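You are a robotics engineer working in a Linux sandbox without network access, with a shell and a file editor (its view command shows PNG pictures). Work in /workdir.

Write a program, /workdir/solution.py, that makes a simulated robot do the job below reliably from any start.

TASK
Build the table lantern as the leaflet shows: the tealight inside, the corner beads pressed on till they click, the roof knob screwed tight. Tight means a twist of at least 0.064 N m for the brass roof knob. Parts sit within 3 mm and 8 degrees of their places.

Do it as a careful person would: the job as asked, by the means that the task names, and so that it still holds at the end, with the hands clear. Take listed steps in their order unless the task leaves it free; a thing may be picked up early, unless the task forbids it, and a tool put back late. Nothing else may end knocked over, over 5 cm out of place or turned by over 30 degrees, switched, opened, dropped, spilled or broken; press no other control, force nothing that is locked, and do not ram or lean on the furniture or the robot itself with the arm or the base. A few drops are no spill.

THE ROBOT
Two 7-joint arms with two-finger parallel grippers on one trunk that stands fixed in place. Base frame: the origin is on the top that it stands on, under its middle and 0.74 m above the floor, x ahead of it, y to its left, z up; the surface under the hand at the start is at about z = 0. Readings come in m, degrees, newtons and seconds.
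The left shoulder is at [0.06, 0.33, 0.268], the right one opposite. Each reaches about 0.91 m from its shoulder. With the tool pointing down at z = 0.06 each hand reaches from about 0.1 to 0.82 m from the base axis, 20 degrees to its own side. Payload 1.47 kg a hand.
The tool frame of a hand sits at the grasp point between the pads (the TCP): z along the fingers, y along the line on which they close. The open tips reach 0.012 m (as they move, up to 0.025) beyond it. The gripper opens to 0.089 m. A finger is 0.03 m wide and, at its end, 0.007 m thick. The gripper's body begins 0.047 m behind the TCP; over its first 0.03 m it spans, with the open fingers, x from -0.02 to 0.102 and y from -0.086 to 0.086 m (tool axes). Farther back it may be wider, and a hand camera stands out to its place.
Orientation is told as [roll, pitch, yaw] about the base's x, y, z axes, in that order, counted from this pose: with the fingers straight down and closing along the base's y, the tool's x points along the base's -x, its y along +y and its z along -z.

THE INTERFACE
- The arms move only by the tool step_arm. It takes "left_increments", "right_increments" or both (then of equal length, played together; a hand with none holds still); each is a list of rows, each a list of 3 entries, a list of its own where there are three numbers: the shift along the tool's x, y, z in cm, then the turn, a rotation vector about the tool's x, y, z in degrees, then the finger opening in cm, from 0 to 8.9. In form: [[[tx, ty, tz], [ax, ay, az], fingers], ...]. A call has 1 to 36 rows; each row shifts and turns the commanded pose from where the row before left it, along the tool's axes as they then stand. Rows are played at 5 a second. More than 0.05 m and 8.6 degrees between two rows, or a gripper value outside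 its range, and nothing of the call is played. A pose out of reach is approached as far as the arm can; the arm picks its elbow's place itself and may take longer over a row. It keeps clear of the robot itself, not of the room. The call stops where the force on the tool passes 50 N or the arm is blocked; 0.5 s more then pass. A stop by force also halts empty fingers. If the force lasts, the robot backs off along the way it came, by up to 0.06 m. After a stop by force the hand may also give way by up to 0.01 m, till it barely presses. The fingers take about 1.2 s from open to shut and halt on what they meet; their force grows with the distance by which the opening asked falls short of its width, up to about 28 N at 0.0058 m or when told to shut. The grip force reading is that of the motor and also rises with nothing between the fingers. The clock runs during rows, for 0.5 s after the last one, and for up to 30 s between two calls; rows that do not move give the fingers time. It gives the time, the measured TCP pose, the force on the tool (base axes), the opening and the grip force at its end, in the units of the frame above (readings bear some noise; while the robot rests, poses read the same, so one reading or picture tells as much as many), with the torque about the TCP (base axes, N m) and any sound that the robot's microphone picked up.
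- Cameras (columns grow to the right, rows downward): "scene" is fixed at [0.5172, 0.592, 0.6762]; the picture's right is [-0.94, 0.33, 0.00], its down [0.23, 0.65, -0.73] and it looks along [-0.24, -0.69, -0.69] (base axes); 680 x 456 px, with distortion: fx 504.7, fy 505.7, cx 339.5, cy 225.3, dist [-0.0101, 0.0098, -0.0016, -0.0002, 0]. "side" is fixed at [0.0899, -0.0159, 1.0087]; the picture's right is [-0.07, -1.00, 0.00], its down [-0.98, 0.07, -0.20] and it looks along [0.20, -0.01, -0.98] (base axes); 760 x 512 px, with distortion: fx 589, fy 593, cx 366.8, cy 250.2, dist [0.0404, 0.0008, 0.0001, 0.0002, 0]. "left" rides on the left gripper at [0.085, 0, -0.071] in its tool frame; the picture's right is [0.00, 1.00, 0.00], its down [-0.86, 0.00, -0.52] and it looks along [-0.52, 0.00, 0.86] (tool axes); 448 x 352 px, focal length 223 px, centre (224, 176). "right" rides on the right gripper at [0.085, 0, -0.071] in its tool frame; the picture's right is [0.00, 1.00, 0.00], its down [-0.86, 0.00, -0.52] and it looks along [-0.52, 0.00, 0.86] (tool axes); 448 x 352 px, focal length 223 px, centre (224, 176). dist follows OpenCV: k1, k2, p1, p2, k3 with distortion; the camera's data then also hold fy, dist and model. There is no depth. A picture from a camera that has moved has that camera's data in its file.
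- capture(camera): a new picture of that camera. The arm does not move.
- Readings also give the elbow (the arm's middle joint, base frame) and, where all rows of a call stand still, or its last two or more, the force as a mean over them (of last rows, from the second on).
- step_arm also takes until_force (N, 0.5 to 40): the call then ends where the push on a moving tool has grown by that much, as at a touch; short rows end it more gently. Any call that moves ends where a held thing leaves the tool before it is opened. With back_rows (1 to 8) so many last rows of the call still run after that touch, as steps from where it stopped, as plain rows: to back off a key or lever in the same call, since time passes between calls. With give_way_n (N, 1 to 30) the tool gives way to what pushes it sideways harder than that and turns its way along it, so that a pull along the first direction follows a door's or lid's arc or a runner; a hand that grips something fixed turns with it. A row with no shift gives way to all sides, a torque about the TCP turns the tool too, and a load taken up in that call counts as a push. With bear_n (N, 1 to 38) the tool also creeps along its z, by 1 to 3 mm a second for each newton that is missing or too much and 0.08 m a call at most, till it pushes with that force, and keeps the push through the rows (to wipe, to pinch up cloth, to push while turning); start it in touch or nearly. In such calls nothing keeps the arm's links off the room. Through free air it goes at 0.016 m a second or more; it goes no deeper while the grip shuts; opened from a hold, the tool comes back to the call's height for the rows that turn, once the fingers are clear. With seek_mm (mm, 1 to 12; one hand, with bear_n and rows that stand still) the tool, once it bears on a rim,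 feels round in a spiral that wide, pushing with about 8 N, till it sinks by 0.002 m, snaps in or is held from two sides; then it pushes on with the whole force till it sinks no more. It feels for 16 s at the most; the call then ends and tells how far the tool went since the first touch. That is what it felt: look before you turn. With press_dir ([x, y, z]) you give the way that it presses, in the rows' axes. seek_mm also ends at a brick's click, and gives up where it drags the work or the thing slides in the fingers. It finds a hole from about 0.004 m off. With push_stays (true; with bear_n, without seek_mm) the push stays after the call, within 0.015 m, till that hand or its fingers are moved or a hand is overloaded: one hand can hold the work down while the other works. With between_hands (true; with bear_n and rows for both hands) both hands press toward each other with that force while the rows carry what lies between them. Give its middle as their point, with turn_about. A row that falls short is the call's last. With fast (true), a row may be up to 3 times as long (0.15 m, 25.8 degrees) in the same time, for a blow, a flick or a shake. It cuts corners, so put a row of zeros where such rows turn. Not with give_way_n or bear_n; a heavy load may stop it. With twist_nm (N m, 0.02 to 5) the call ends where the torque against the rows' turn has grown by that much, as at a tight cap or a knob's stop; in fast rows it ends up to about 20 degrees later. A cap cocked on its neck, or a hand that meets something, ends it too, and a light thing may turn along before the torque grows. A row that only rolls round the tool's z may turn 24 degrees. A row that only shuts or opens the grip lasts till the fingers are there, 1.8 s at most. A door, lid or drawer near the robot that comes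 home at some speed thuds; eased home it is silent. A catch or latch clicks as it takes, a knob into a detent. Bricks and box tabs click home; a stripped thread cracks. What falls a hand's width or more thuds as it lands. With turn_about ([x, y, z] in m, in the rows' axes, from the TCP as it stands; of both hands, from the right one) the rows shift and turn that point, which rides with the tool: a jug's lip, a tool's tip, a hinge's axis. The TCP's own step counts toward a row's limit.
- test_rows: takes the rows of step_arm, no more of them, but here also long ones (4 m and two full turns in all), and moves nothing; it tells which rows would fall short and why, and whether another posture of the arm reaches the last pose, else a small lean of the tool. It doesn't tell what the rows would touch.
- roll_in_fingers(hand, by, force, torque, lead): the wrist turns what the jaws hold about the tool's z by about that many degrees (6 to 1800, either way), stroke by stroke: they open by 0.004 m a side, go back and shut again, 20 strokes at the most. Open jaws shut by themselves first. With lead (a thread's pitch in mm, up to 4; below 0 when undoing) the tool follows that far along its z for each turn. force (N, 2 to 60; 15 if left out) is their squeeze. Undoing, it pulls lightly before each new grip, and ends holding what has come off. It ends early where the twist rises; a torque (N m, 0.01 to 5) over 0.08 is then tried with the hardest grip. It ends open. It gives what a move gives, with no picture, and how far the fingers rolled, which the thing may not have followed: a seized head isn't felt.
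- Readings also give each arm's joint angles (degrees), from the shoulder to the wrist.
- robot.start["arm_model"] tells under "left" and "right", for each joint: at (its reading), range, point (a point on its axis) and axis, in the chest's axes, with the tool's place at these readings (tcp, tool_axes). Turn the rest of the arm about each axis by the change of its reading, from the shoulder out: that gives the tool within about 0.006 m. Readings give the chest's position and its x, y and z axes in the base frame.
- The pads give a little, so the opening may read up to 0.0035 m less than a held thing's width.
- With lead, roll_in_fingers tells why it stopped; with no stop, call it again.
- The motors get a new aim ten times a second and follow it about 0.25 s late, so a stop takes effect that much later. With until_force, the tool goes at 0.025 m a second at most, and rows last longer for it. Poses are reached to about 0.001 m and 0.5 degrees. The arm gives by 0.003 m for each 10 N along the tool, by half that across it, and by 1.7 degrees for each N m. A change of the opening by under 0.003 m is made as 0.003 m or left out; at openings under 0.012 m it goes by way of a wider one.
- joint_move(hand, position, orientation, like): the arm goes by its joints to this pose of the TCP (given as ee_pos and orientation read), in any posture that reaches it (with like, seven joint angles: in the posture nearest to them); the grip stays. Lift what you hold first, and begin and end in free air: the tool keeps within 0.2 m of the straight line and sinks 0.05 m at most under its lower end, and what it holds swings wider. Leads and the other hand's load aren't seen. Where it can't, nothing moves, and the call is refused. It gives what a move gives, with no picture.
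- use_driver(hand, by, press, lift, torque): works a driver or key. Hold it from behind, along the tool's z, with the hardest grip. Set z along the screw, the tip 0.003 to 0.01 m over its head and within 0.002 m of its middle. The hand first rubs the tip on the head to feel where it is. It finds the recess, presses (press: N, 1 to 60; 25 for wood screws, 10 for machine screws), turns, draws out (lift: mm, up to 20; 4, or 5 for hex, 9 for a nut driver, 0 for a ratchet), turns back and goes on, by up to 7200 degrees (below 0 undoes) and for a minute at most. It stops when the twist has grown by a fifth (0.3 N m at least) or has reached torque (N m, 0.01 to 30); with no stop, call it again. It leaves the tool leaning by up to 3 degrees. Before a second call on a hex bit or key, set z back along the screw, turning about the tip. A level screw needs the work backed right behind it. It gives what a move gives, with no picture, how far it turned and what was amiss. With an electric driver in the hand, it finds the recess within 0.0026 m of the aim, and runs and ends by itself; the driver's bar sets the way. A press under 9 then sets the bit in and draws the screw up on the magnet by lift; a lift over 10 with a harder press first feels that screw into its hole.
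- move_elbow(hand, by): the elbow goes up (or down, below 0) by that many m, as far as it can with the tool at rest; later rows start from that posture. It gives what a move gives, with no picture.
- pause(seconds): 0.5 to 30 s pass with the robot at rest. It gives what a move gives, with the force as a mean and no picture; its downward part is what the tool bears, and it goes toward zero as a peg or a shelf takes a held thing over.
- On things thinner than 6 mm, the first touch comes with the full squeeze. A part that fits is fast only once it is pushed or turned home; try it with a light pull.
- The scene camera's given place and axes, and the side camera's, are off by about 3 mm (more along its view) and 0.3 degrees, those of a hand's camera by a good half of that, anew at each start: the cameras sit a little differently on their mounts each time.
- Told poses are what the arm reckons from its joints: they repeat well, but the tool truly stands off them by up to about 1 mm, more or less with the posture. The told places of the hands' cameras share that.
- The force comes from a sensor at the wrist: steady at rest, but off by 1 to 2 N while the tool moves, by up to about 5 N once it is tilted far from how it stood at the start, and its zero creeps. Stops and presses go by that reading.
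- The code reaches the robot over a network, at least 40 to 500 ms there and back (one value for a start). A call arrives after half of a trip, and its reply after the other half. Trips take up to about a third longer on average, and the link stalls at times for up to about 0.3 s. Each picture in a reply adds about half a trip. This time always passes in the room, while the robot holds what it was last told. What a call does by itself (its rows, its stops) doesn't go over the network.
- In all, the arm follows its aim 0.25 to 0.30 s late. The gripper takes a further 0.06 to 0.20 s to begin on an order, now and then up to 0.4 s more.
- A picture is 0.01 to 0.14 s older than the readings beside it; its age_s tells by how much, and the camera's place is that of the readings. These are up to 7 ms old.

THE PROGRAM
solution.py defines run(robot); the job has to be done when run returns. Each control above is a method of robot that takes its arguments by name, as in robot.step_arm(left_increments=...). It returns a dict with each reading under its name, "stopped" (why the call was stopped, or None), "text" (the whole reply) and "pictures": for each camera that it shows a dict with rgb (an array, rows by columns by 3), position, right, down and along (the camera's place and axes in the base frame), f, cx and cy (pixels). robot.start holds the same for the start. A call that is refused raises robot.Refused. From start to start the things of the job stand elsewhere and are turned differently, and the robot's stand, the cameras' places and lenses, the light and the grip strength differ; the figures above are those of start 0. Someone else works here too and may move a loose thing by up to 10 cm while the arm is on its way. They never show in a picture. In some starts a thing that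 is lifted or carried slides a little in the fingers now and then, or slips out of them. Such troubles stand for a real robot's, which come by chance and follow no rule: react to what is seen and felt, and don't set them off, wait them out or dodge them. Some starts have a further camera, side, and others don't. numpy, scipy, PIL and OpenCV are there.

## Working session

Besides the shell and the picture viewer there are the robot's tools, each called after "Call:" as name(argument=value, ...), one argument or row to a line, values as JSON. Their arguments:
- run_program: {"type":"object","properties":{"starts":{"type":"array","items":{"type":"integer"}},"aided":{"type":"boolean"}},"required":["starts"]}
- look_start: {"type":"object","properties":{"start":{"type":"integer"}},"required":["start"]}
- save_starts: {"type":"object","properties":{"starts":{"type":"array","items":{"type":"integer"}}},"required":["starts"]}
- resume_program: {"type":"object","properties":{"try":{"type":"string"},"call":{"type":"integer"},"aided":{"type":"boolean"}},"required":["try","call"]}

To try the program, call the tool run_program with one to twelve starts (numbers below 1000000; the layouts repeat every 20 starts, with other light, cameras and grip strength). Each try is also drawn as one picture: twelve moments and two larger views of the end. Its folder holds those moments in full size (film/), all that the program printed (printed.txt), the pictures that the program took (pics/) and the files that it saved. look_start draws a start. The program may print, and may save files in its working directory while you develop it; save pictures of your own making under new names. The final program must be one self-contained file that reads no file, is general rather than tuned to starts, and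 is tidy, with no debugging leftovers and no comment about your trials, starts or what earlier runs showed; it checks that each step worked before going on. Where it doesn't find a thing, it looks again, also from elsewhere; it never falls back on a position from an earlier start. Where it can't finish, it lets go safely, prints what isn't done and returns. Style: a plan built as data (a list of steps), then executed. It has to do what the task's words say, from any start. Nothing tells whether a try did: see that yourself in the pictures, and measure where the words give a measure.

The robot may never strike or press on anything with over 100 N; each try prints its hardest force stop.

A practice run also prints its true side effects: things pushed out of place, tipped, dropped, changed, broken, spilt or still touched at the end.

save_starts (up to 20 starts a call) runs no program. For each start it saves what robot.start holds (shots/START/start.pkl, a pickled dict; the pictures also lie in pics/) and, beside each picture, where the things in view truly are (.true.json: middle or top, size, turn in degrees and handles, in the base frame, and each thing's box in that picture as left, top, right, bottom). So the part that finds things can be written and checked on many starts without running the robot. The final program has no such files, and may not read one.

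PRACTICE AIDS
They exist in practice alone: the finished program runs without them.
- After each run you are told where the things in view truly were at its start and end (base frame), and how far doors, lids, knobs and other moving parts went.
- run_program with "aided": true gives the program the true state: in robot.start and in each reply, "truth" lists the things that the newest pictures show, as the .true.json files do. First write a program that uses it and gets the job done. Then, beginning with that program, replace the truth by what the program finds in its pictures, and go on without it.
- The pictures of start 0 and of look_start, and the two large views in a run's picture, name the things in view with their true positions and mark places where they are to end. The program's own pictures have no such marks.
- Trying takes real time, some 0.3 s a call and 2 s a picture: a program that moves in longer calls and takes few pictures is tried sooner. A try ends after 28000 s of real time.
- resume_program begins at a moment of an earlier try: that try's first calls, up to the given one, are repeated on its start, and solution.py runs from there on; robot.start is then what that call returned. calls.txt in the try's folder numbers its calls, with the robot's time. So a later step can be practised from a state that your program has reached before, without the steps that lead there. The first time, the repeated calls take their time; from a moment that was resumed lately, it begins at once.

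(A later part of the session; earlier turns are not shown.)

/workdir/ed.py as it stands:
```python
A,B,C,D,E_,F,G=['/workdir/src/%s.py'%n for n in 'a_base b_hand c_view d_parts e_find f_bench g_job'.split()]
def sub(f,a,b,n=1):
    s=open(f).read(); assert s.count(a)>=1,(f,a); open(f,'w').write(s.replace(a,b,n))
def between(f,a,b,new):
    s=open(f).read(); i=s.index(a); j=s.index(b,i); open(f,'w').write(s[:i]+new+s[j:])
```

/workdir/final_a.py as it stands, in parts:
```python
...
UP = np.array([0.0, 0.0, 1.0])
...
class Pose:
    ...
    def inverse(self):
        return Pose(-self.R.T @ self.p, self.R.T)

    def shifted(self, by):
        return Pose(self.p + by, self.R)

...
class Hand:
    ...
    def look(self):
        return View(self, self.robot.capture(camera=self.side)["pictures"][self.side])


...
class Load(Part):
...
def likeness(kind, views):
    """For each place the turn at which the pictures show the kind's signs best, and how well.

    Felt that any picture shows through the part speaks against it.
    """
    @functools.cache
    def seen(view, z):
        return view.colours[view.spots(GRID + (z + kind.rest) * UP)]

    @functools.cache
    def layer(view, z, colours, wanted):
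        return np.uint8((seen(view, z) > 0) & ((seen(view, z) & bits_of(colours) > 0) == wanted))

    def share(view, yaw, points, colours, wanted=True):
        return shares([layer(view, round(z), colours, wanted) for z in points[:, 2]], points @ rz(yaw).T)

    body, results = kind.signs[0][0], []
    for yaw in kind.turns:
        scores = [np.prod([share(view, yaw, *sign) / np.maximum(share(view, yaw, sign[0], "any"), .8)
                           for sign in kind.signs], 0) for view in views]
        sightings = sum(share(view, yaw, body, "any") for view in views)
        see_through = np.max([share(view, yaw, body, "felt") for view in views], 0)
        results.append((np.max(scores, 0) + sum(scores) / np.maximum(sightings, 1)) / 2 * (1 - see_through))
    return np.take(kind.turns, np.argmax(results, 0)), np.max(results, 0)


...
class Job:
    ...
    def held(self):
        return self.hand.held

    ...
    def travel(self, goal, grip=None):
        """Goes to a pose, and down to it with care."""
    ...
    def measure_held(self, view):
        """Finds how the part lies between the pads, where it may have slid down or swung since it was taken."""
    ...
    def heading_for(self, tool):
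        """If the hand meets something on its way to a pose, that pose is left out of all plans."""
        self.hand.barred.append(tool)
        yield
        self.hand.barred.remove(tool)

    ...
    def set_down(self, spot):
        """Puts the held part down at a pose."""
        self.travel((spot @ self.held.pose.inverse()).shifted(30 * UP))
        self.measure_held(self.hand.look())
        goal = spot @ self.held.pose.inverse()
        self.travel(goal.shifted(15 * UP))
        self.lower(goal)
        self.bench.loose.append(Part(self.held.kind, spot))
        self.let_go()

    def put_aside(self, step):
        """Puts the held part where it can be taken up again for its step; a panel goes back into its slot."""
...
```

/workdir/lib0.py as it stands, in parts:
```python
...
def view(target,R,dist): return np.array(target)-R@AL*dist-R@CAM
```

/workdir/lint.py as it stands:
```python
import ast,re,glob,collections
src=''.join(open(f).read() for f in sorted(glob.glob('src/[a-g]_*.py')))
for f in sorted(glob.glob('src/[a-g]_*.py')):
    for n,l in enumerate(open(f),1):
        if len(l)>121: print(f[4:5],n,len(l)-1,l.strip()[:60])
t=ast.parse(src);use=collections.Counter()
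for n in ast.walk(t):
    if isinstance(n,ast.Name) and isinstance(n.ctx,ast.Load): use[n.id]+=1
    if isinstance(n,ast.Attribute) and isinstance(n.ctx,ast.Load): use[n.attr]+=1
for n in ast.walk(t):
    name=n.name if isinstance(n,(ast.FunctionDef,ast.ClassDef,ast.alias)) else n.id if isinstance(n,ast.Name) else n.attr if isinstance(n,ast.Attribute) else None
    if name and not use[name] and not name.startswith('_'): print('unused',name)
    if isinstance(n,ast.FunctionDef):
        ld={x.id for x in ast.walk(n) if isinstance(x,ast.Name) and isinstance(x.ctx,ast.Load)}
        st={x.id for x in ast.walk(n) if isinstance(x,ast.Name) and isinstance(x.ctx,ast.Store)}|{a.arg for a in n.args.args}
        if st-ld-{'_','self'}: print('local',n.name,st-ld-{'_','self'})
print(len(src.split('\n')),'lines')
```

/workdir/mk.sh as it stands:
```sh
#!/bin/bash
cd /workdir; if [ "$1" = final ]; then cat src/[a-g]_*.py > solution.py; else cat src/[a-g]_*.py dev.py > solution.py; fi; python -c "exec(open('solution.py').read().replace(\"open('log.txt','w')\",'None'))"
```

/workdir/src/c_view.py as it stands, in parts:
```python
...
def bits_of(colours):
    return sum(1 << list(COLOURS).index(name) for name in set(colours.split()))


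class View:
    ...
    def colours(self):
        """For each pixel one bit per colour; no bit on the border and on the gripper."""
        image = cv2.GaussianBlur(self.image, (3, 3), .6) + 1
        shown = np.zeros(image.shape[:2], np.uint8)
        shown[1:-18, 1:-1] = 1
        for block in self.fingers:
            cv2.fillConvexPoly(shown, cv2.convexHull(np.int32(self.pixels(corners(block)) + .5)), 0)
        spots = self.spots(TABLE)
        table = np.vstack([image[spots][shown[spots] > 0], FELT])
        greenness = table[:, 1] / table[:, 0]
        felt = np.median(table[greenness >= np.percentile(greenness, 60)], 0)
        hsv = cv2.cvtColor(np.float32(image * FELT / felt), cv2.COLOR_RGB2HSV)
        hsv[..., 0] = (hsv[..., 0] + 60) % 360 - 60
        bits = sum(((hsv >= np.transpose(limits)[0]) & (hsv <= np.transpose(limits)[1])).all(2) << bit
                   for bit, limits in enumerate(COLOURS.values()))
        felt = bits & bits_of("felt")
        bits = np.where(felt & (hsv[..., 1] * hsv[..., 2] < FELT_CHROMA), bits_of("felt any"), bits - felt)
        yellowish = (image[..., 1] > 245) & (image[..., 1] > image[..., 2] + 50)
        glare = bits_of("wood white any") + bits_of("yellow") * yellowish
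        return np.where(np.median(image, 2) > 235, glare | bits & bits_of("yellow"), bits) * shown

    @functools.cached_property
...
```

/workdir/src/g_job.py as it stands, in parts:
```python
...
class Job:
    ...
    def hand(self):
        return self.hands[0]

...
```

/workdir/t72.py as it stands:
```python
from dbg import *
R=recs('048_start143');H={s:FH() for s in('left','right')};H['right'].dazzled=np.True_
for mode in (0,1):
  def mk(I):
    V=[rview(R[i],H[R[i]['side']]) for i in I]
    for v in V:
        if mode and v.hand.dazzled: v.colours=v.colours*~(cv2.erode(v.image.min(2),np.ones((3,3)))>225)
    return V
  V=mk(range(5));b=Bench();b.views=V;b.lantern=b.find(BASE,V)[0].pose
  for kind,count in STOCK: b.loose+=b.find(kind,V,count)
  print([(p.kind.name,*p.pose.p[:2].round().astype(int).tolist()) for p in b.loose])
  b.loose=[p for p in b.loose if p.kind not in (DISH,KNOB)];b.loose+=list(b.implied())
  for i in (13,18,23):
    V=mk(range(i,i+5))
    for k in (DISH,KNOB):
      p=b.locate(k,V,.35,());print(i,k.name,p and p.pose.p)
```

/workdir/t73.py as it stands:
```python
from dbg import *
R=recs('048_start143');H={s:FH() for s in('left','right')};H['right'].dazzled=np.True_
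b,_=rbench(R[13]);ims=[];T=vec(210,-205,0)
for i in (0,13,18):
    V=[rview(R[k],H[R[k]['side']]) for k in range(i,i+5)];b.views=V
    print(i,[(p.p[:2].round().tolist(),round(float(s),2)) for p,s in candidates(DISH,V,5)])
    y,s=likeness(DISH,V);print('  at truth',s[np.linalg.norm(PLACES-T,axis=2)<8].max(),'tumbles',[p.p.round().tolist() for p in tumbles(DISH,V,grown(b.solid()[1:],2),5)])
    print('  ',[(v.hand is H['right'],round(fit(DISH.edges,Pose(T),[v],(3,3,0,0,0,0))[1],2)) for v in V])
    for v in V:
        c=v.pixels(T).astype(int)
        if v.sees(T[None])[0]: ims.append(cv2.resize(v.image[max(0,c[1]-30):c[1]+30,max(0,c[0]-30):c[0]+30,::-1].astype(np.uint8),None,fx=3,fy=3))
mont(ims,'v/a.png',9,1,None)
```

View /workdir/v/a.png

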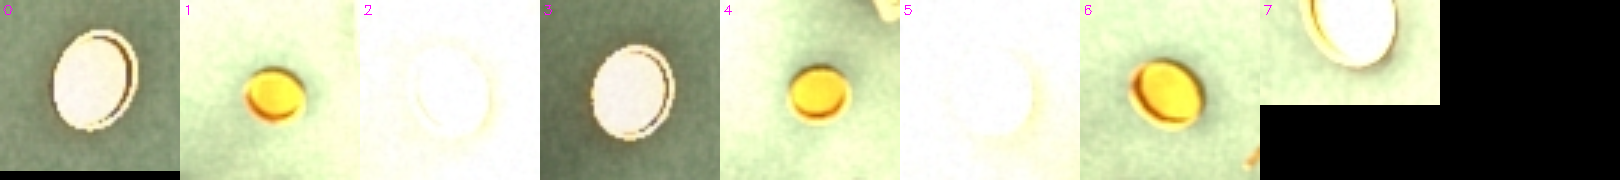

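```bash
cd /workdir && python - <<'E'
from ed import *
sub(C,'''        return np.where(np.median(image, 2) > 235, glare | bits & bits_of("yellow"), bits) * shown
''','''        bits = np.where(np.median(image, 2) > 235, glare | bits & bits_of("yellow"), bits)
        pale = self.hand.dazzled & (image.min(2) > 170) & (image[..., 1] > image[..., 0] - 3)
        return np.where(pale, bits_of("felt white any"), bits) * shown
''')
sub(E_,'''[share(view, yaw, body, "felt") for view in views], 0)''','''[share(view, yaw, body, "felt") * (not view.hand.dazzled) for view in views], 0)''')
E
sed -i 's/for mode in (0,1)/for mode in (0,)/' t72.py; python t72.py; grep "knob c\[\|bead c\[" runs/048_start143/log.txt | cut -c1-60
```

```text
 2049     choose ('r', 'bead c[503.4 -35.7   7.5] lean 0 z[0
 2102     choose ('r', 'bead c[ 200.6 -306.4    7.5] lean 0 
 2259     choose ('r', 'bead c[231.6 -63.3   7.5] lean 0 z[0
 2344     locate 5 bead c[ 264.1 -492.9   12.2] lean 0 z[0. 
 2398     locate 4 bead c[ 264.3 -493.6   11.6] lean 0 z[0. 
 2398     choose ('r', 'bead c[ 264.3 -493.6   11.6] lean 0 
 2489     locate 5 bead c[ 263.2 -494.8    7.3] lean 0 z[0. 
 2543     locate 4 bead c[ 265.1 -494.9    8.6] lean 0 z[0. 
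 2543     choose ('r', 'bead c[ 265.1 -494.9    8.6] lean 0 
 2580     locate 2 bead c[ 595.6 -385.9    7.5] lean 0 z[0. 
 2633     locate 4 bead c[ 593.5 -388.3    8.5] lean 0 z[0. 
 2633     choose ('r', 'bead c[ 593.5 -388.3    8.5] lean 0 
 2801     locate 5 knob c[ 263.6 -494.3    9.2] lean 0 z[0. 
 2856     locate 4 knob c[ 263.7 -493.4    9.5] lean 0 z[0. 
 2856     choose ('r', 'knob c[ 263.7 -493.4    9.5] lean 0 Traceback (most recent call last):
  File "/workdir/t72.py", line 9, in <module>
    V=mk(range(5));b=Bench();b.views=V;b.lantern=b.find(BASE,V)[0].pose
                                                 ~~~~~~~~~~~~~~^^^
IndexError: list index out of range
```

```bash
cd /workdir && python - <<'E'
from ed import *
sub(C,'''        pale = self.hand.dazzled & (image.min(2) > 170) & (image[..., 1] > image[..., 0] - 3)
        return np.where(pale, bits_of("felt white any"), bits) * shown
''','''        pale_felt = self.hand.dazzled & (image.min(2) > 150) & (image[..., 1] > image[..., 0] + 4)
        return np.where(pale_felt, bits_of("felt any"), bits) * shown
''')
sub(E_,'''[share(view, yaw, body, "felt") * (not view.hand.dazzled) for view in views], 0)''','''[share(view, yaw, body, "felt") for view in views], 0)''')
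E
python t72.py
```

```text
[('leaflet', 537, -57), ('post rack', 474, 98), ('frame', 239, 79), ('roof', 181, -450), ('red panel', 476, -296), ('green panel', 477, -414), ('blue panel', 397, -297), ('yellow panel', 402, -413), ('tealight', 313, -248), ('knob', 266, -491), ('bead', 503, -36), ('bead', 595, -386), ('bead', 232, -63), ('bead', 201, -306)]
13 dish None
13 knob [ 266.72 -492.05    0.23]
18 dish None
18 knob [ 264.7  -490.31   -0.14]
23 dish [ 212.38 -202.73   -0.52]
23 knob [ 265.52 -491.05   -0.24]
```

```bash
cd /workdir && python - <<'E'
from ed import *
sub(C,'''        glare = bits_of("wood white any") + bits_of("yellow") * yellowish
''','''        glare = bits_of("wood white any") + bits_of("yellow brass" if self.hand.dazzled else "yellow") * yellowish
''')
E
python t72.py; python t73.py | cut -c1-200
```

```text
[('leaflet', 537, -57), ('post rack', 474, 98), ('frame', 239, 79), ('roof', 181, -450), ('red panel', 476, -296), ('green panel', 477, -414), ('blue panel', 397, -297), ('yellow panel', 402, -413), ('dish', 213, -201), ('tealight', 313, -248), ('knob', 266, -491), ('bead', 503, -36), ('bead', 595, -386), ('bead', 232, -63), ('bead', 201, -306)]
13 dish [ 212.96 -202.63   -0.36]
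13 knob [ 266.71 -492.05    0.22]
18 dish None
18 knob [ 264.71 -490.31   -0.18]
23 dish [ 212.33 -202.69   -0.49]
23 knob [ 265.51 -491.05   -0.21]
0 [([213.0, -205.0], 0.51), ([203.0, -425.0], 0.35), ([7.0, -541.0], 0.35), ([153.0, -432.0], 0.32), ([94.0, -536.0], 0.3)]
  at truth 0.5104167 tumbles [[322.0, -407.0, 180.0], [321.0, -413.0, 165.0], [320.0, -429.0, 157.0], [382.0, -518.0, 206.0], [324.0, -437.0, 144.0]]
   [(False, 0.0), (False, np.float64(0.75)), (True, np.float64(0.88)), (True, 0.0), (True, 0.0)]
13 [([203.0, -427.0], 0.39), ([98.0, -530.0], 0.3), ([154.0, -433.0], 0.3), ([240.0, -538.0], 0.29), ([207.0, -478.0], 0.29)]
  at truth 0.27083334 tumbles [[33.0, -76.0, 139.0], [20.0, -71.0, 122.0], [10.0, -75.0, 109.0], [4.0, -65.0, 97.0], [-9.0, -69.0, 88.0]]
   [(False, 0.0), (False, np.float64(0.7)), (True, np.float64(0.98)), (True, 0.0), (True, 0.0)]
18 [([210.0, -205.0], 0.69), ([207.0, -478.0], 0.26), ([176.0, -422.0], 0.25), ([202.0, -424.0], 0.23), ([507.0, 211.0], 0.23)]
  at truth 0.6911987 tumbles [[337.0, -422.0, 192.0], [409.0, -487.0, 197.0], [321.0, -411.0, 174.0], [338.0, -425.0, 169.0], [417.0, -493.0, 176.0]]
   [(True, np.float64(0.88)), (True, np.float64(0.45)), (True, 0.0), (False, 0.0), (False, 0.0)]
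```

```bash
cd /workdir && python - <<'E'
from ed import *
sub(G,'''        self.travel((spot @ self.held.pose.inverse()).shifted(30 * UP))
        self.measure_held(self.hand.look())
        goal = spot @ self.held.pose.inverse()
        self.travel(goal.shifted(15 * UP))
''','''        goal = spot @ self.held.pose.inverse()
        with self.heading_for(goal):
            self.travel(goal.shifted(30 * UP))
            self.measure_held(self.hand.look())
            goal = spot @ self.held.pose.inverse()
            self.travel(goal.shifted(15 * UP))
''')
E
./mk.sh final; python lint.py; diff final_a.py solution.py; ./mk.sh
```

```text
local frame_edges {'eye'}
unused run
unused numpy
local take_stock {'step'}
local calibrate {'step'}
local stand_back {'step'}
1963 lines
255a256
>         self.dazzled = np.median(robot.start["pictures"][side]["rgb"][..., 1]) > 225    # its camera is overexposed
469,470c470,478
<         glare = bits_of("wood white any") + bits_of("yellow") * yellowish
<         return np.where(np.median(image, 2) > 235, glare | bits & bits_of("yellow"), bits) * shown
---
>         glare = bits_of("wood white any") + bits_of("yellow brass" if self.hand.dazzled else "yellow") * yellowish
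>         bits = np.where(np.median(image, 2) > 235, glare | bits & bits_of("yellow"), bits)
>         pale_felt = self.hand.dazzled & (image.min(2) > 150) & (image[..., 1] > image[..., 0] + 4)
>         return np.where(pale_felt, bits_of("felt any"), bits) * shown
> 
>     @functools.cached_property
>     def washed_out(self):
>         """Which pixels of an overexposed camera are too bright to show anything."""
>         return self.hand.dazzled & (cv2.erode(self.image[..., 0], np.ones((5, 5))) > 240)
552d559
<             visible += len(edges)
555a563
>                 visible += np.where(found | ~view.washed_out[view.spots(now.at(edges[:, 0]))], 1, .3).sum()
801a810
>     troubles: int = 0     # how often its step has gone wrong since it was taken
1173c1182
<                          + 1.5 * grip.under * hold.p[2] + 60 * blind)
---
>                          + 1.5 * grip.under * hold.p[2] + 60 * blind + 100 * hand.dazzled)
1408c1417
<         self.use(max(self.hands, key=lambda hand: sum(min(len(poses), 2) for poses in places(hand))))
---
>         self.use(max(self.hands, key=lambda hand: sum(min(len(poses), 2 - hand.dazzled) for poses in places(hand))))
1441,1442c1450,1454
<     def measure(self, part, view, doubt):
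<         """Puts a loose part's pose right from a close picture. With no doubt, a faint trace of it is enough."""
---
>     def measure(self, part, view, trust):
>         """Puts a loose part's pose right from a close picture.
> 
>         A trusted pose gives way only to a clearly better one, and a faint trace of the part bears it out.
>         """
1445c1457
<         shifts, turns = ((0,), kind.stances[:1]) if askew else (range(-doubt, doubt + 1, 4), kind.stances)
---
>         shifts, turns = ((0,), kind.stances[:1]) if askew else ((-8, -4, 0, 4, 8), kind.stances)
1448c1460,1461
<                            for x in shifts for y in shifts for turn in turns), key=lambda result: result[1])
---
>                            for x in shifts for y in shifts for turn in turns),
>                           key=lambda result: result[1] + trust * result[0].near(part.pose, 4, 8))
1450c1463
<             if (share > .2 and not doubt) or hidden(part.pose.at(kind.body), view.camera.p, blinds).mean() > .6:
---
>             if (share > .2 and trust) or hidden(part.pose.at(kind.body), view.camera.p, blinds).mean() > .6:
1454c1467
<             pose = pose @ upright(0, 0, 0, groove_turn(view, pose, trust=0 if doubt else .15))
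---
>             pose = pose @ upright(0, 0, 0, groove_turn(view, pose, trust / 2))
1470c1483,1486
<         """Finds how the part lies between the pads, where it may have slid down or swung since it was taken."""
---
>         """Finds how the part lies between the pads, where it may have slid down or swung since it was taken.
> 
>         Once it has given trouble, it may also have been taken off its middle.
>         """
1480c1496,1498
<         slips = [vec(0, 0, -slide, 0, swing, 0) for slide in range(-3, int(self.held.grip.play) + 1)
---
>         shifts = [(0, 0, -slide) for slide in range(-3, int(self.held.grip.play) + 1)]
>         shifts += [(aside, 0, 0) for aside in range(-9, 10) if self.held.troubles]
>         slips = [vec(*shift, 0, swing, 0) for shift in shifts
1596c1614
<         self.measure(part, self.hand.look(), doubt=8)
---
>         self.measure(part, self.hand.look(), trust=0)
1605c1623
<         self.measure(part, hand.look(), doubt=0)
---
>         self.measure(part, hand.look(), trust=.3)
1665,1666d1682
<         self.travel((spot @ self.held.pose.inverse()).shifted(30 * UP))
<         self.measure_held(self.hand.look())
1668c1684,1688
<         self.travel(goal.shifted(15 * UP))
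---
>         with self.heading_for(goal):
>             self.travel(goal.shifted(30 * UP))
>             self.measure_held(self.hand.look())
>             goal = spot @ self.held.pose.inverse()
>             self.travel(goal.shifted(15 * UP))
1705c1725,1726
<             while goal := self.seating(step):
---
>             held, promising = self.held, self.held.troubles < 2
>             while promising and (goal := self.seating(step)):
1708,1709c1729
<             held = self.held
<             if not (held.grip in held.kind.spares and self.hand_over(step)):
---
>             if not (promising and held.grip in held.kind.spares and self.hand_over(step)):
1711c1731
<                 if not held.ready:
---
>                 if not (promising and held.ready):
1856c1876,1878
<         if not self.held:
---
>         if self.held:
>             self.held.troubles += not (lost and lost.kind is BASE)
>         else:
```

Call:
run_program(
  starts=[143,151,152,153,154,155,156,157,158,159,160,161],
)

```text
start 143: the program ran to its end; ended at 1150 s after 521 calls; force stops 0; side effects: none; picture: runs/049_start143/film.png
truly, at the start (base frame, m): lantern base middle [0.347, -0.103, 0.066], turned -91.0 degrees; brass tealight dish middle [0.21, -0.205, 0.007], turned -144.0 degrees; tealight middle [0.311, -0.247, 0.009], turned 57.0 degrees; grooved post middle [0.481, 0.18, 0.062], turned 84.0 degrees; grooved post middle [0.475, 0.126, 0.062], turned 174.0 degrees; grooved post middle [0.47, 0.072, 0.062], turned 84.0 degrees; grooved post middle [0.464, 0.018, 0.062], turned 174.0 degrees; red window panel middle [0.476, -0.3, 0.052], turned -90.0 degrees; yellow window panel middle [0.396, -0.415, 0.052], turned -90.0 degrees; green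 window panel middle [0.476, -0.416, 0.052], turned -90.0 degrees; blue window panel middle [0.397, -0.299, 0.052], turned -90.0 degrees; square frame middle [0.237, 0.081, 0.019], turned -63.0 degrees; copper roof middle [0.177, -0.458, 0.029], turned 5.0 degrees; white corner bead middle [0.502, -0.035, 0.008], turned 78.0 degrees; white corner bead middle [0.23, -0.064, 0.008], turned -104.0 degrees; white corner bead middle [0.594, -0.388, 0.008], turned -37.0 degrees
truly, at the end (base frame, m): lantern base middle [0.352, -0.104, 0.066], turned -94.0 degrees; brass tealight dish middle [0.352, -0.104, 0.021], turned -87.0 degrees; tealight middle [0.351, -0.105, 0.026], turned 53.0 degrees; grooved post middle [0.405, -0.057, 0.064], turned 177.0 degrees; grooved post middle [0.305, -0.051, 0.064], turned -93.0 degrees; grooved post middle [0.399, -0.157, 0.064], turned 87.0 degrees; grooved post middle [0.299, -0.151, 0.064], turned -4.0 degrees; red window panel middle [0.303, -0.1, 0.066], turned -94.0 degrees; yellow window panel middle [0.349, -0.154, 0.066], turned -4.0 degrees; green window panel middle [0.402, -0.107, 0.066], turned -94.0 degrees; blue window panel middle [0.355, -0.054, 0.066], turned -4.0 degrees; square frame middle [0.352, -0.104, 0.119], turned -94.0 degrees; copper roof middle [0.352, -0.104, 0.145], turned 86.0 degrees; white corner bead middle [0.305, -0.051, 0.131], turned 15.0 degrees; white corner bead middle [0.405, -0.057, 0.131], turned -77.0 degrees; white corner bead middle [0.299, -0.151, 0.131], turned 19.0 degrees
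t1150 The lantern is built.

start 151: the program ran to its end; ended at 1261 s after 559 calls; force stops 0; side effects: none; picture: runs/049_start151/film.png
truly, at the start (base frame, m): lantern base middle [0.233, 0.014, 0.066], turned -99.0 degrees; brass tealight dish middle [0.33, -0.287, 0.007], turned 52.0 degrees; tealight middle [0.406, -0.027, 0.009], turned -29.0 degrees; grooved post middle [0.476, 0.285, 0.062], turned 91.0 degrees; grooved post middle [0.477, 0.231, 0.062], turned -179.0 degrees; grooved post middle [0.478, 0.177, 0.062], turned 91.0 degrees; grooved post middle [0.479, 0.123, 0.062], turned -179.0 degrees; red window panel middle [0.494, -0.157, 0.052], turned -90.0 degrees; yellow window panel middle [0.414, -0.273, 0.052], turned -90.0 degrees; green window panel middle [0.494, -0.273, 0.052], turned -90.0 degrees; blue window panel middle [0.414, -0.157, 0.052], turned -90.0 degrees; square frame middle [0.262, 0.207, 0.019], turned -61.0 degrees; copper roof middle [0.215, -0.226, 0.029], turned 80.0 degrees; white corner bead middle [0.382, 0.238, 0.008], turned -40.0 degrees; white corner bead middle [0.302, -0.163, 0.008], turned 56.0 degrees; white corner bead middle [0.58, -0.262, 0.008], turned -111.0 degrees
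truly, at the end (base frame, m): lantern base middle [0.232, 0.013, 0.066], turned -99.0 degrees; brass tealight dish middle [0.233, 0.014, 0.021], turned 72.0 degrees; tealight middle [0.233, 0.014, 0.026], turned -68.0 degrees; grooved post middle [0.29, 0.055, 0.064], turned 171.0 degrees; grooved post middle [0.191, 0.071, 0.064], turned -99.0 degrees; grooved post middle [0.175, -0.028, 0.064], turned -8.0 degrees; grooved post middle [0.274, -0.044, 0.064], turned 81.0 degrees; red window panel middle [0.183, 0.022, 0.066], turned -99.0 degrees; yellow window panel middle [0.225, -0.036, 0.066], turned -9.0 degrees; green window panel middle [0.282, 0.005, 0.066], turned -99.0 degrees; blue window panel middle [0.24, 0.063, 0.066], turned -9.0 degrees; square frame middle [0.232, 0.013, 0.119], turned -10.0 degrees; copper roof middle [0.233, 0.013, 0.145], turned 80.0 degrees; white corner bead middle [0.274, -0.044, 0.131], turned -81.0 degrees; white corner bead middle [0.29, 0.055, 0.131], turned 47.0 degrees; white corner bead middle [0.175, -0.028, 0.131], turned -32.0 degrees
t1261 The lantern is built.

start 152: the program ran to its end; ended at 1138 s after 585 calls; force stops 0; side effects: none; picture: runs/049_start152/film.png
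truly, at the start (base frame, m): lantern base middle [0.218, 0.018, 0.066], turned -149.0 degrees; brass tealight dish middle [-0.009, -0.184, 0.007], turned 161.0 degrees; tealight middle [0.049, -0.103, 0.009], turned 165.0 degrees; grooved post middle [0.332, 0.318, 0.062], turned 92.0 degrees; grooved post middle [0.334, 0.264, 0.062], turned -178.0 degrees; grooved post middle [0.337, 0.21, 0.062], turned 92.0 degrees; grooved post middle [0.339, 0.156, 0.062], turned -178.0 degrees; red window panel middle [0.396, -0.185, 0.052], turned -88.0 degrees; yellow window panel middle [0.32, -0.304, 0.052], turned -88.0 degrees; green window panel middle [0.4, -0.301, 0.052], turned -88.0 degrees; blue window panel middle [0.316, -0.188, 0.052], turned -88.0 degrees; square frame middle [0.217, 0.21, 0.019], turned -90.0 degrees; copper roof middle [0.223, -0.364, 0.029], turned 178.0 degrees; white corner bead middle [0.125, 0.158, 0.008], turned 134.0 degrees; white corner bead middle [0.391, 0.018, 0.008], turned -75.0 degrees; white corner bead middle [0.387, -0.028, 0.008], turned -124.0 degrees
truly, at the end (base frame, m): lantern base middle [0.22, 0.02, 0.066], turned -151.0 degrees; brass tealight dish middle [0.22, 0.02, 0.021], turned 134.0 degrees; tealight middle [0.22, 0.019, 0.026], turned 134.0 degrees; grooved post middle [0.288, 0.001, 0.064], turned 119.0 degrees; grooved post middle [0.2, -0.048, 0.064], turned 29.0 degrees; grooved post middle [0.151, 0.039, 0.064], turned -61.0 degrees; grooved post middle [0.239, 0.088, 0.064], turned -151.0 degrees; red window panel middle [0.176, -0.005, 0.066], turned -60.0 degrees; yellow window panel middle [0.244, -0.023, 0.066], turned -151.0 degrees; green window panel middle [0.263, 0.044, 0.066],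 turned -61.0 degrees; blue window panel middle [0.195, 0.063, 0.066], turned -151.0 degrees; square frame middle [0.22, 0.02, 0.119], turned -150.0 degrees; copper roof middle [0.22, 0.02, 0.145], turned -61.0 degrees; white corner bead middle [0.288, 0.001, 0.131], turned -171.0 degrees; white corner bead middle [0.239, 0.088, 0.131], turned -123.0 degrees; white corner bead middle [0.152, 0.039, 0.131], turned -159.0 degrees
t1138 The lantern is built.

start 153: the program ran to its end; ended at 1204 s after 627 calls; force stops 0; side effects: none; picture: runs/049_start153/film.png
truly, at the start (base frame, m): lantern base middle [0.301, -0.034, 0.066], turned -93.0 degrees; brass tealight dish middle [0.012, -0.094, 0.007], turned -77.0 degrees; tealight middle [0.164, -0.167, 0.009], turned -133.0 degrees; grooved post middle [0.431, 0.261, 0.062], turned 79.0 degrees; grooved post middle [0.42, 0.208, 0.062], turned 169.0 degrees; grooved post middle [0.41, 0.155, 0.062], turned 79.0 degrees; grooved post middle [0.399, 0.102, 0.062], turned 169.0 degrees; red window panel middle [0.445, -0.207, 0.052], turned -90.0 degrees; yellow window panel middle [0.365, -0.323, 0.052], turned -90.0 degrees; green window panel middle [0.444, -0.323, 0.052], turned -90.0 degrees; blue window panel middle [0.365, -0.207, 0.052], turned -90.0 degrees; square frame middle [0.193, 0.165, 0.019], turned -104.0 degrees; copper roof middle [0.188, -0.336, 0.029], turned -179.0 degrees; white corner bead middle [0.405, -0.082, 0.008], turned 45.0 degrees; white corner bead middle [0.274, -0.202, 0.008], turned -33.0 degrees; white corner bead middle [0.409, -0.021, 0.008], turned 112.0 degrees
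truly, at the end (base frame, m): lantern base middle [0.302, -0.032, 0.066], turned -94.0 degrees; brass tealight dish middle [0.302, -0.031, 0.021], turned -140.0 degrees; tealight middle [0.301, -0.031, 0.026], turned 133.0 degrees; grooved post middle [0.349, -0.085, 0.064], turned 86.0 degrees; grooved post middle [0.249, -0.078, 0.064], turned -4.0 degrees; grooved post middle [0.356, 0.015, 0.064], turned 176.0 degrees; grooved post middle [0.256, 0.022, 0.064], turned -94.0 degrees; red window panel middle [0.253, -0.028, 0.066], turned 86.0 degrees; yellow window panel middle [0.299, -0.082, 0.066], turned 176.0 degrees; green window panel middle [0.352, -0.035, 0.066], turned -94.0 degrees; blue window panel middle [0.306, 0.018, 0.066], turned -4.0 degrees; square frame middle [0.302, -0.032, 0.119], turned -94.0 degrees; copper roof middle [0.302, -0.032, 0.145], turned 175.0 degrees; white corner bead middle [0.249, -0.078, 0.131], turned 72.0 degrees; white corner bead middle [0.356, 0.015, 0.131], turned -41.0 degrees; white corner bead middle [0.349, -0.085, 0.131], turned 140.0 degrees
t1204 The lantern is built.

start 154: the program ran to its end; ended at 1123 s after 556 calls; force stops 0; side effects: none; picture: runs/049_start154/film.png
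truly, at the start (base frame, m): lantern base middle [0.322, 0.018, 0.066], turned 169.0 degrees; brass tealight dish middle [0.347, -0.249, 0.007], turned 179.0 degrees; tealight middle [0.558, -0.256, 0.009], turned -2.0 degrees; grooved post middle [0.495, 0.227, 0.062], turned 90.0 degrees; grooved post middle [0.494, 0.173, 0.062], turned 180.0 degrees; grooved post middle [0.494, 0.119, 0.062], turned 90.0 degrees; grooved post middle [0.494, 0.065, 0.062], turned 180.0 degrees; red window panel middle [0.494, -0.157, 0.052], turned -90.0 degrees; yellow window panel middle [0.414, -0.273, 0.052], turned -90.0 degrees; green window panel middle [0.494, -0.273, 0.052], turned -90.0 degrees; blue window panel middle [0.414, -0.157, 0.052], turned -90.0 degrees; square frame middle [0.359, 0.253, 0.019], turned -114.0 degrees; copper roof middle [0.205, -0.353, 0.029], turned 165.0 degrees; white corner bead middle [0.325, -0.137, 0.008], turned 8.0 degrees; white corner bead middle [0.362, -0.168, 0.008], turned 37.0 degrees; white corner bead middle [0.484, -0.041, 0.008], turned 126.0 degrees
truly, at the end (base frame, m): lantern base middle [0.326, 0.018, 0.066], turned 168.0 degrees; brass tealight dish middle [0.326, 0.019, 0.021], turned -102.0 degrees; tealight middle [0.326, 0.018, 0.026], turned 75.0 degrees; grooved post middle [0.287, 0.078, 0.064], turned -102.0 degrees; grooved post middle [0.266, -0.02, 0.064], turned -12.0 degrees; grooved post middle [0.364, -0.041, 0.064], turned 78.0 degrees; grooved post middle [0.385, 0.057, 0.064], turned 168.0 degrees; red window panel middle [0.277, 0.029, 0.066], turned -102.0 degrees; yellow window panel middle [0.315, -0.03, 0.066], turned -12.0 degrees; green window panel middle [0.375, 0.008, 0.066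], turned -102.0 degrees; blue window panel middle [0.336, 0.068, 0.066], turned -12.0 degrees; square frame middle [0.326, 0.018, 0.119], turned -102.0 degrees; copper roof middle [0.326, 0.018, 0.145], turned -103.0 degrees; white corner bead middle [0.385, 0.057, 0.131], turned 26.0 degrees; white corner bead middle [0.287, 0.078, 0.131], turned 53.0 degrees; white corner bead middle [0.266, -0.02, 0.131], turned 114.0 degrees
t1123 The lantern is built.

start 155: the program ran to its end; ended at 1277 s after 644 calls; force stops 0; side effects: none; picture: runs/049_start155/film.png
truly, at the start (base frame, m): lantern base middle [0.337, -0.031, 0.066], turned -95.0 degrees; brass tealight dish middle [0.214, -0.08, 0.007], turned -120.0 degrees; tealight middle [0.27, -0.192, 0.009], turned -52.0 degrees; grooved post middle [0.434, 0.247, 0.062], turned 105.0 degrees; grooved post middle [0.448, 0.195, 0.062], turned -165.0 degrees; grooved post middle [0.463, 0.143, 0.062], turned 105.0 degrees; grooved post middle [0.477, 0.091, 0.062], turned -165.0 degrees; red window panel middle [0.48, -0.183, 0.052], turned -89.0 degrees; yellow window panel middle [0.403, -0.301, 0.052], turned -89.0 degrees; green window panel middle [0.482, -0.299, 0.052], turned -89.0 degrees; blue window panel middle [0.4, -0.185, 0.052], turned -89.0 degrees; square frame middle [0.317, 0.16, 0.019], turned -90.0 degrees; copper roof middle [0.259, -0.293, 0.029], turned 174.0 degrees; white corner bead middle [0.188, 0.162, 0.008], turned 132.0 degrees; white corner bead middle [0.439, -0.053, 0.008], turned -169.0 degrees; white corner bead middle [0.158, -0.207, 0.008], turned -98.0 degrees
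truly, at the end (base frame, m): lantern base middle [0.338, -0.028, 0.066], turned -100.0 degrees; brass tealight dish middle [0.338, -0.029, 0.021], turned -99.0 degrees; tealight middle [0.339, -0.029, 0.026], turned -62.0 degrees; grooved post middle [0.28, -0.069, 0.064], turned -10.0 degrees; grooved post middle [0.298, 0.03, 0.064], turned -100.0 degrees; grooved post middle [0.396, 0.012, 0.064], turned 170.0 degrees; grooved post middle [0.379, -0.087, 0.064], turned 80.0 degrees; red window panel middle [0.289, -0.02, 0.066], turned 80.0 degrees; yellow window panel middle [0.33, -0.077, 0.066], turned 170.0 degrees; green window panel middle [0.388, -0.037, 0.066], turned -100.0 degrees; blue window panel middle [0.347, 0.021, 0.066], turned -10.0 degrees; square frame middle [0.338, -0.028, 0.119], turned -100.0 degrees; copper roof middle [0.338, -0.028, 0.145], turned -101.0 degrees; white corner bead middle [0.396, 0.012, 0.131], turned 159.0 degrees; white corner bead middle [0.378, -0.086, 0.131], turned -46.0 degrees; white corner bead middle [0.298, 0.03, 0.131], turned -79.0 degrees
t1277 The lantern is built.

start 156: the program ran to its end; ended at 1149 s after 558 calls; force stops 0; side effects: none; picture: runs/049_start156/film.png
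truly, at the start (base frame, m): lantern base middle [0.364, -0.286, 0.066], turned -87.0 degrees; brass tealight dish middle [0.275, -0.527, 0.007], turned 155.0 degrees; tealight middle [0.292, -0.434, 0.009], turned 33.0 degrees; grooved post middle [0.445, 0.015, 0.062], turned 108.0 degrees; grooved post middle [0.462, -0.036, 0.062], turned -162.0 degrees; grooved post middle [0.478, -0.087, 0.062], turned 108.0 degrees; grooved post middle [0.495, -0.139, 0.062], turned -162.0 degrees; red window panel middle [0.473, -0.506, 0.052], turned -91.0 degrees; yellow window panel middle [0.392, -0.622, 0.052], turned -91.0 degrees; green window panel middle [0.472, -0.622, 0.052], turned -91.0 degrees; blue window panel middle [0.393, -0.506, 0.052], turned -91.0 degrees; square frame middle [0.245, -0.09, 0.019], turned -88.0 degrees; copper roof middle [0.07, -0.521, 0.029], turned -47.0 degrees; white corner bead middle [0.366, -0.171, 0.008], turned -50.0 degrees; white corner bead middle [0.222, -0.418, 0.008], turned 132.0 degrees; white corner bead middle [0.259, -0.37, 0.008], turned 88.0 degrees
truly, at the end (base frame, m): lantern base middle [0.374, -0.286, 0.066], turned -90.0 degrees; brass tealight dish middle [0.375, -0.286, 0.021], turned -174.0 degrees; tealight middle [0.374, -0.286, 0.026], turned 91.0 degrees; grooved post middle [0.324, -0.336, 0.064], turned 0.0 degrees; grooved post middle [0.324, -0.236, 0.064], turned -90.0 degrees; grooved post middle [0.425, -0.236, 0.064], turned 180.0 degrees; grooved post middle [0.425, -0.336, 0.064], turned 90.0 degrees; red window panel middle [0.324, -0.286, 0.066], turned -90.0 degrees; yellow window panel middle [0.375, -0.336, 0.066], turned 0.0 degrees; green window panel middle [0.424, -0.286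, 0.066], turned -90.0 degrees; blue window panel middle [0.374, -0.236, 0.066], turned -180.0 degrees; square frame middle [0.374, -0.286, 0.119], turned -90.0 degrees; copper roof middle [0.374, -0.286, 0.145], turned -1.0 degrees; white corner bead middle [0.325, -0.336, 0.131], turned -113.0 degrees; white corner bead middle [0.424, -0.236, 0.131], turned 158.0 degrees; white corner bead middle [0.324, -0.236, 0.131], turned 147.0 degrees
t1149 The lantern is built.

start 157: the program ran to its end; ended at 1073 s after 518 calls; force stops 0; side effects: none; picture: runs/049_start157/film.png
truly, at the start (base frame, m): lantern base middle [0.338, 0.03, 0.066], turned 96.0 degrees; brass tealight dish middle [0.224, -0.222, 0.007], turned 160.0 degrees; tealight middle [0.17, 0.016, 0.009], turned -110.0 degrees; grooved post middle [0.471, 0.292, 0.062], turned 91.0 degrees; grooved post middle [0.471, 0.238, 0.062], turned -179.0 degrees; grooved post middle [0.472, 0.184, 0.062], turned 91.0 degrees; grooved post middle [0.472, 0.13, 0.062], turned -179.0 degrees; red window panel middle [0.494, -0.157, 0.052], turned -90.0 degrees; yellow window panel middle [0.414, -0.273, 0.052], turned -90.0 degrees; green window panel middle [0.494, -0.273, 0.052], turned -90.0 degrees; blue window panel middle [0.414, -0.157, 0.052], turned -90.0 degrees; square frame middle [0.266, 0.229, 0.019], turned -81.0 degrees; copper roof middle [0.242, -0.354, 0.029], turned 95.0 degrees; white corner bead middle [0.473, -0.014, 0.008], turned -39.0 degrees; white corner bead middle [0.375, 0.315, 0.008], turned 96.0 degrees; white corner bead middle [0.185, -0.041, 0.008], turned 167.0 degrees
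truly, at the end (base frame, m): lantern base middle [0.342, 0.034, 0.066], turned 97.0 degrees; brass tealight dish middle [0.343, 0.035, 0.021], turned 141.0 degrees; tealight middle [0.343, 0.034, 0.026], turned -163.0 degrees; grooved post middle [0.386, 0.09, 0.064], turned -173.0 degrees; grooved post middle [0.287, 0.078, 0.064], turned -83.0 degrees; grooved post middle [0.298, -0.021, 0.064], turned 6.0 degrees; grooved post middle [0.398, -0.01, 0.064], turned 97.0 degrees; red window panel middle [0.293, 0.028, 0.066], turned -83.0 degrees; yellow window panel middle [0.349, -0.016, 0.066], turned -174.0 degrees; green window panel middle [0.392, 0.04, 0.066], turned -83.0 degrees; blue window panel middle [0.336, 0.084, 0.066], turned 7.0 degrees; square frame middle [0.343, 0.035, 0.119], turned -83.0 degrees; copper roof middle [0.343, 0.035, 0.145], turned -174.0 degrees; white corner bead middle [0.398, -0.01, 0.131], turned -31.0 degrees; white corner bead middle [0.299, -0.021, 0.131], turned 44.0 degrees; white corner bead middle [0.386, 0.09, 0.131], turned 175.0 degrees
t1073 The lantern is built.

start 158: the program ran to its end; ended at 1402 s after 658 calls; force stops 0; side effects: none; picture: runs/049_start158/film.png
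truly, at the start (base frame, m): lantern base middle [0.269, 0.016, 0.066], turned 93.0 degrees; brass tealight dish middle [0.099, -0.048, 0.007], turned -36.0 degrees; tealight middle [0.263, -0.169, 0.009], turned -148.0 degrees; grooved post middle [0.475, 0.32, 0.062], turned 78.0 degrees; grooved post middle [0.464, 0.267, 0.062], turned 168.0 degrees; grooved post middle [0.453, 0.214, 0.062], turned 78.0 degrees; grooved post middle [0.442, 0.162, 0.062], turned 168.0 degrees; red window panel middle [0.465, -0.173, 0.052], turned -85.0 degrees; yellow window panel middle [0.396, -0.296, 0.052], turned -85.0 degrees; green window panel middle [0.475, -0.288, 0.052], turned -85.0 degrees; blue window panel middle [0.385, -0.18, 0.052], turned -85.0 degrees; square frame middle [0.293, 0.206, 0.019], turned -78.0 degrees; copper roof middle [0.279, -0.336, 0.029], turned 35.0 degrees; white corner bead middle [0.474, 0.057, 0.008], turned 148.0 degrees; white corner bead middle [0.244, -0.101, 0.008], turned -172.0 degrees; white corner bead middle [0.598, -0.258, 0.008], turned 20.0 degrees
truly, at the end (base frame, m): lantern base middle [0.334, -0.022, 0.066], turned 89.0 degrees; brass tealight dish middle [0.334, -0.022, 0.021], turned -37.0 degrees; tealight middle [0.334, -0.022, 0.026], turned -179.0 degrees; grooved post middle [0.385, 0.027, 0.064], turned 179.0 degrees; grooved post middle [0.285, 0.029, 0.064], turned -91.0 degrees; grooved post middle [0.383, -0.074, 0.064], turned 88.0 degrees; grooved post middle [0.283, -0.071, 0.064], turned -2.0 degrees; red window panel middle [0.284, -0.021, 0.066], turned -91.0 degrees; yellow window panel middle [0.333, -0.073, 0.066], turned 179.0 degrees; green window panel middle [0.384, -0.023, 0.066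], turned 89.0 degrees; blue window panel middle [0.335, 0.028, 0.066], turned -1.0 degrees; square frame middle [0.334, -0.022, 0.119], turned -91.0 degrees; copper roof middle [0.334, -0.022, 0.145], turned 88.0 degrees; white corner bead middle [0.285, 0.029, 0.131], turned 146.0 degrees; white corner bead middle [0.383, -0.074, 0.131], turned -174.0 degrees; white corner bead middle [0.385, 0.026, 0.131], turned 32.0 degrees
t1402 The lantern is built.

start 159: the program ran to its end; ended at 1176 s after 548 calls; force stops 0; side effects: none; picture: runs/049_start159/film.png
truly, at the start (base frame, m): lantern base middle [0.335, 0.005, 0.066], turned -174.0 degrees; brass tealight dish middle [0.152, -0.101, 0.007], turned 120.0 degrees; tealight middle [0.344, -0.182, 0.009], turned 112.0 degrees; grooved post middle [0.464, 0.265, 0.062], turned 89.0 degrees; grooved post middle [0.463, 0.211, 0.062], turned 179.0 degrees; grooved post middle [0.462, 0.157, 0.062], turned 89.0 degrees; grooved post middle [0.461, 0.103, 0.062], turned 179.0 degrees; red window panel middle [0.494, -0.157, 0.052], turned -90.0 degrees; yellow window panel middle [0.414, -0.273, 0.052], turned -90.0 degrees; green window panel middle [0.494, -0.273, 0.052], turned -90.0 degrees; blue window panel middle [0.414, -0.157, 0.052], turned -90.0 degrees; square frame middle [0.238, 0.232, 0.019], turned -119.0 degrees; copper roof middle [0.197, -0.216, 0.029], turned -143.0 degrees; white corner bead middle [0.182, 0.108, 0.008], turned 89.0 degrees; white corner bead middle [0.397, 0.135, 0.008], turned -86.0 degrees; white corner bead middle [0.355, -0.326, 0.008], turned -41.0 degrees
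truly, at the end (base frame, m): lantern base middle [0.339, 0.004, 0.066], turned -173.0 degrees; brass tealight dish middle [0.338, 0.004, 0.021], turned 126.0 degrees; tealight middle [0.338, 0.004, 0.026], turned 119.0 degrees; grooved post middle [0.383, 0.06, 0.064], turned -173.0 degrees; grooved post middle [0.283, 0.048, 0.064], turned -83.0 degrees; grooved post middle [0.295, -0.051, 0.064], turned 5.0 degrees; grooved post middle [0.394, -0.04, 0.064], turned 97.0 degrees; red window panel middle [0.289, -0.002, 0.066], turned 97.0 degrees; yellow window panel middle [0.345, -0.046, 0.066], turned -174.0 degrees; green window panel middle [0.389, 0.01, 0.066], turned -84.0 degrees; blue window panel middle [0.333, 0.054, 0.066], turned 6.0 degrees; square frame middle [0.339, 0.004, 0.119], turned -174.0 degrees; copper roof middle [0.339, 0.004, 0.145], turned -84.0 degrees; white corner bead middle [0.383, 0.059, 0.131], turned 69.0 degrees; white corner bead middle [0.394, -0.04, 0.131], turned -76.0 degrees; white corner bead middle [0.283, 0.048, 0.131], turned 29.0 degrees
t1176 The lantern is built.

start 160: the program ran to its end; ended at 1271 s after 614 calls; force stops 0; side effects: none; picture: runs/049_start160/film.png
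truly, at the start (base frame, m): lantern base middle [0.319, 0.032, 0.066], turned -86.0 degrees; brass tealight dish middle [0.204, -0.095, 0.007], turned -164.0 degrees; tealight middle [0.352, -0.096, 0.009], turned 9.0 degrees; grooved post middle [0.478, 0.272, 0.062], turned 95.0 degrees; grooved post middle [0.483, 0.219, 0.062], turned -175.0 degrees; grooved post middle [0.487, 0.165, 0.062], turned 95.0 degrees; grooved post middle [0.492, 0.111, 0.062], turned -175.0 degrees; red window panel middle [0.494, -0.157, 0.052], turned -90.0 degrees; yellow window panel middle [0.414, -0.273, 0.052], turned -90.0 degrees; green window panel middle [0.494, -0.273, 0.052], turned -90.0 degrees; blue window panel middle [0.414, -0.157, 0.052], turned -90.0 degrees; square frame middle [0.31, 0.222, 0.019], turned -84.0 degrees; copper roof middle [0.226, -0.233, 0.029], turned 30.0 degrees; white corner bead middle [0.499, 0.033, 0.008], turned 75.0 degrees; white corner bead middle [0.447, -0.049, 0.008], turned -39.0 degrees; white corner bead middle [0.189, 0.039, 0.008], turned 111.0 degrees
truly, at the end (base frame, m): lantern base middle [0.321, 0.034, 0.066], turned -87.0 degrees; brass tealight dish middle [0.322, 0.034, 0.021], turned -161.0 degrees; tealight middle [0.322, 0.034, 0.026], turned -17.0 degrees; grooved post middle [0.368, 0.087, 0.064], turned -176.0 degrees; grooved post middle [0.268, 0.081, 0.064], turned -86.0 degrees; grooved post middle [0.274, -0.019, 0.064], turned 3.0 degrees; grooved post middle [0.374, -0.013, 0.064], turned 93.0 degrees; red window panel middle [0.271, 0.03, 0.066], turned 93.0 degrees; yellow window panel middle [0.324, -0.016, 0.066], turned -177.0 degrees; green window panel middle [0.371, 0.037, 0.066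], turned -87.0 degrees; blue window panel middle [0.318, 0.084, 0.066], turned 3.0 degrees; square frame middle [0.321, 0.034, 0.119], turned -87.0 degrees; copper roof middle [0.226, -0.233, 0.029], turned 30.0 degrees; white corner bead middle [0.537, 0.017, 0.008], turned 67.0 degrees; white corner bead middle [0.274, -0.019, 0.131], turned 42.0 degrees; white corner bead middle [0.368, 0.087, 0.131], turned 54.0 degrees
t1231 Not done: bead 4 pressed on till it clicks; roof onto the frame; knob screw

start 161: the program ran to its end; ended at 1252 s after 590 calls; force stops 0; side effects: none; picture: runs/049_start161/film.png
truly, at the start (base frame, m): lantern base middle [0.331, 0.036, 0.066], turned -100.0 degrees; brass tealight dish middle [0.316, -0.155, 0.007], turned 72.0 degrees; tealight middle [0.089, -0.012, 0.009], turned 70.0 degrees; grooved post middle [0.474, 0.263, 0.062], turned 89.0 degrees; grooved post middle [0.474, 0.209, 0.062], turned 179.0 degrees; grooved post middle [0.473, 0.155, 0.062], turned 89.0 degrees; grooved post middle [0.473, 0.101, 0.062], turned 179.0 degrees; red window panel middle [0.494, -0.157, 0.052], turned -90.0 degrees; yellow window panel middle [0.414, -0.273, 0.052], turned -90.0 degrees; green window panel middle [0.494, -0.273, 0.052], turned -90.0 degrees; blue window panel middle [0.414, -0.157, 0.052], turned -90.0 degrees; square frame middle [0.296, 0.237, 0.019], turned -83.0 degrees; copper roof middle [0.255, -0.255, 0.029], turned 9.0 degrees; white corner bead middle [0.403, 0.203, 0.008], turned 38.0 degrees; white corner bead middle [0.272, -0.073, 0.008], turned -171.0 degrees; white corner bead middle [0.346, -0.097, 0.008], turned 172.0 degrees
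truly, at the end (base frame, m): lantern base middle [0.329, 0.038, 0.066], turned -102.0 degrees; brass tealight dish middle [0.33, 0.038, 0.021], turned 92.0 degrees; tealight middle [0.33, 0.038, 0.026], turned 57.0 degrees; grooved post middle [0.389, 0.076, 0.064], turned 168.0 degrees; grooved post middle [0.291, 0.098, 0.064], turned -102.0 degrees; grooved post middle [0.27, 0.0, 0.064], turned -13.0 degrees; grooved post middle [0.367, -0.021, 0.064], turned 77.0 degrees; red window panel middle [0.28, 0.049, 0.066], turned -102.0 degrees; yellow window panel middle [0.319, -0.011, 0.066], turned -12.0 degrees; green window panel middle [0.378, 0.027, 0.066], turned -103.0 degrees; blue window panel middle [0.34, 0.086, 0.066], turned -12.0 degrees; square frame middle [0.329, 0.038, 0.119], turned -103.0 degrees; copper roof middle [0.329, 0.038, 0.145], turned 77.0 degrees; white corner bead middle [0.389, 0.076, 0.131], turned 26.0 degrees; white corner bead middle [0.291, 0.097, 0.131], turned -125.0 degrees; white corner bead middle [0.27, 0.0, 0.131], turned -139.0 degrees
t1252 The lantern is built.
```

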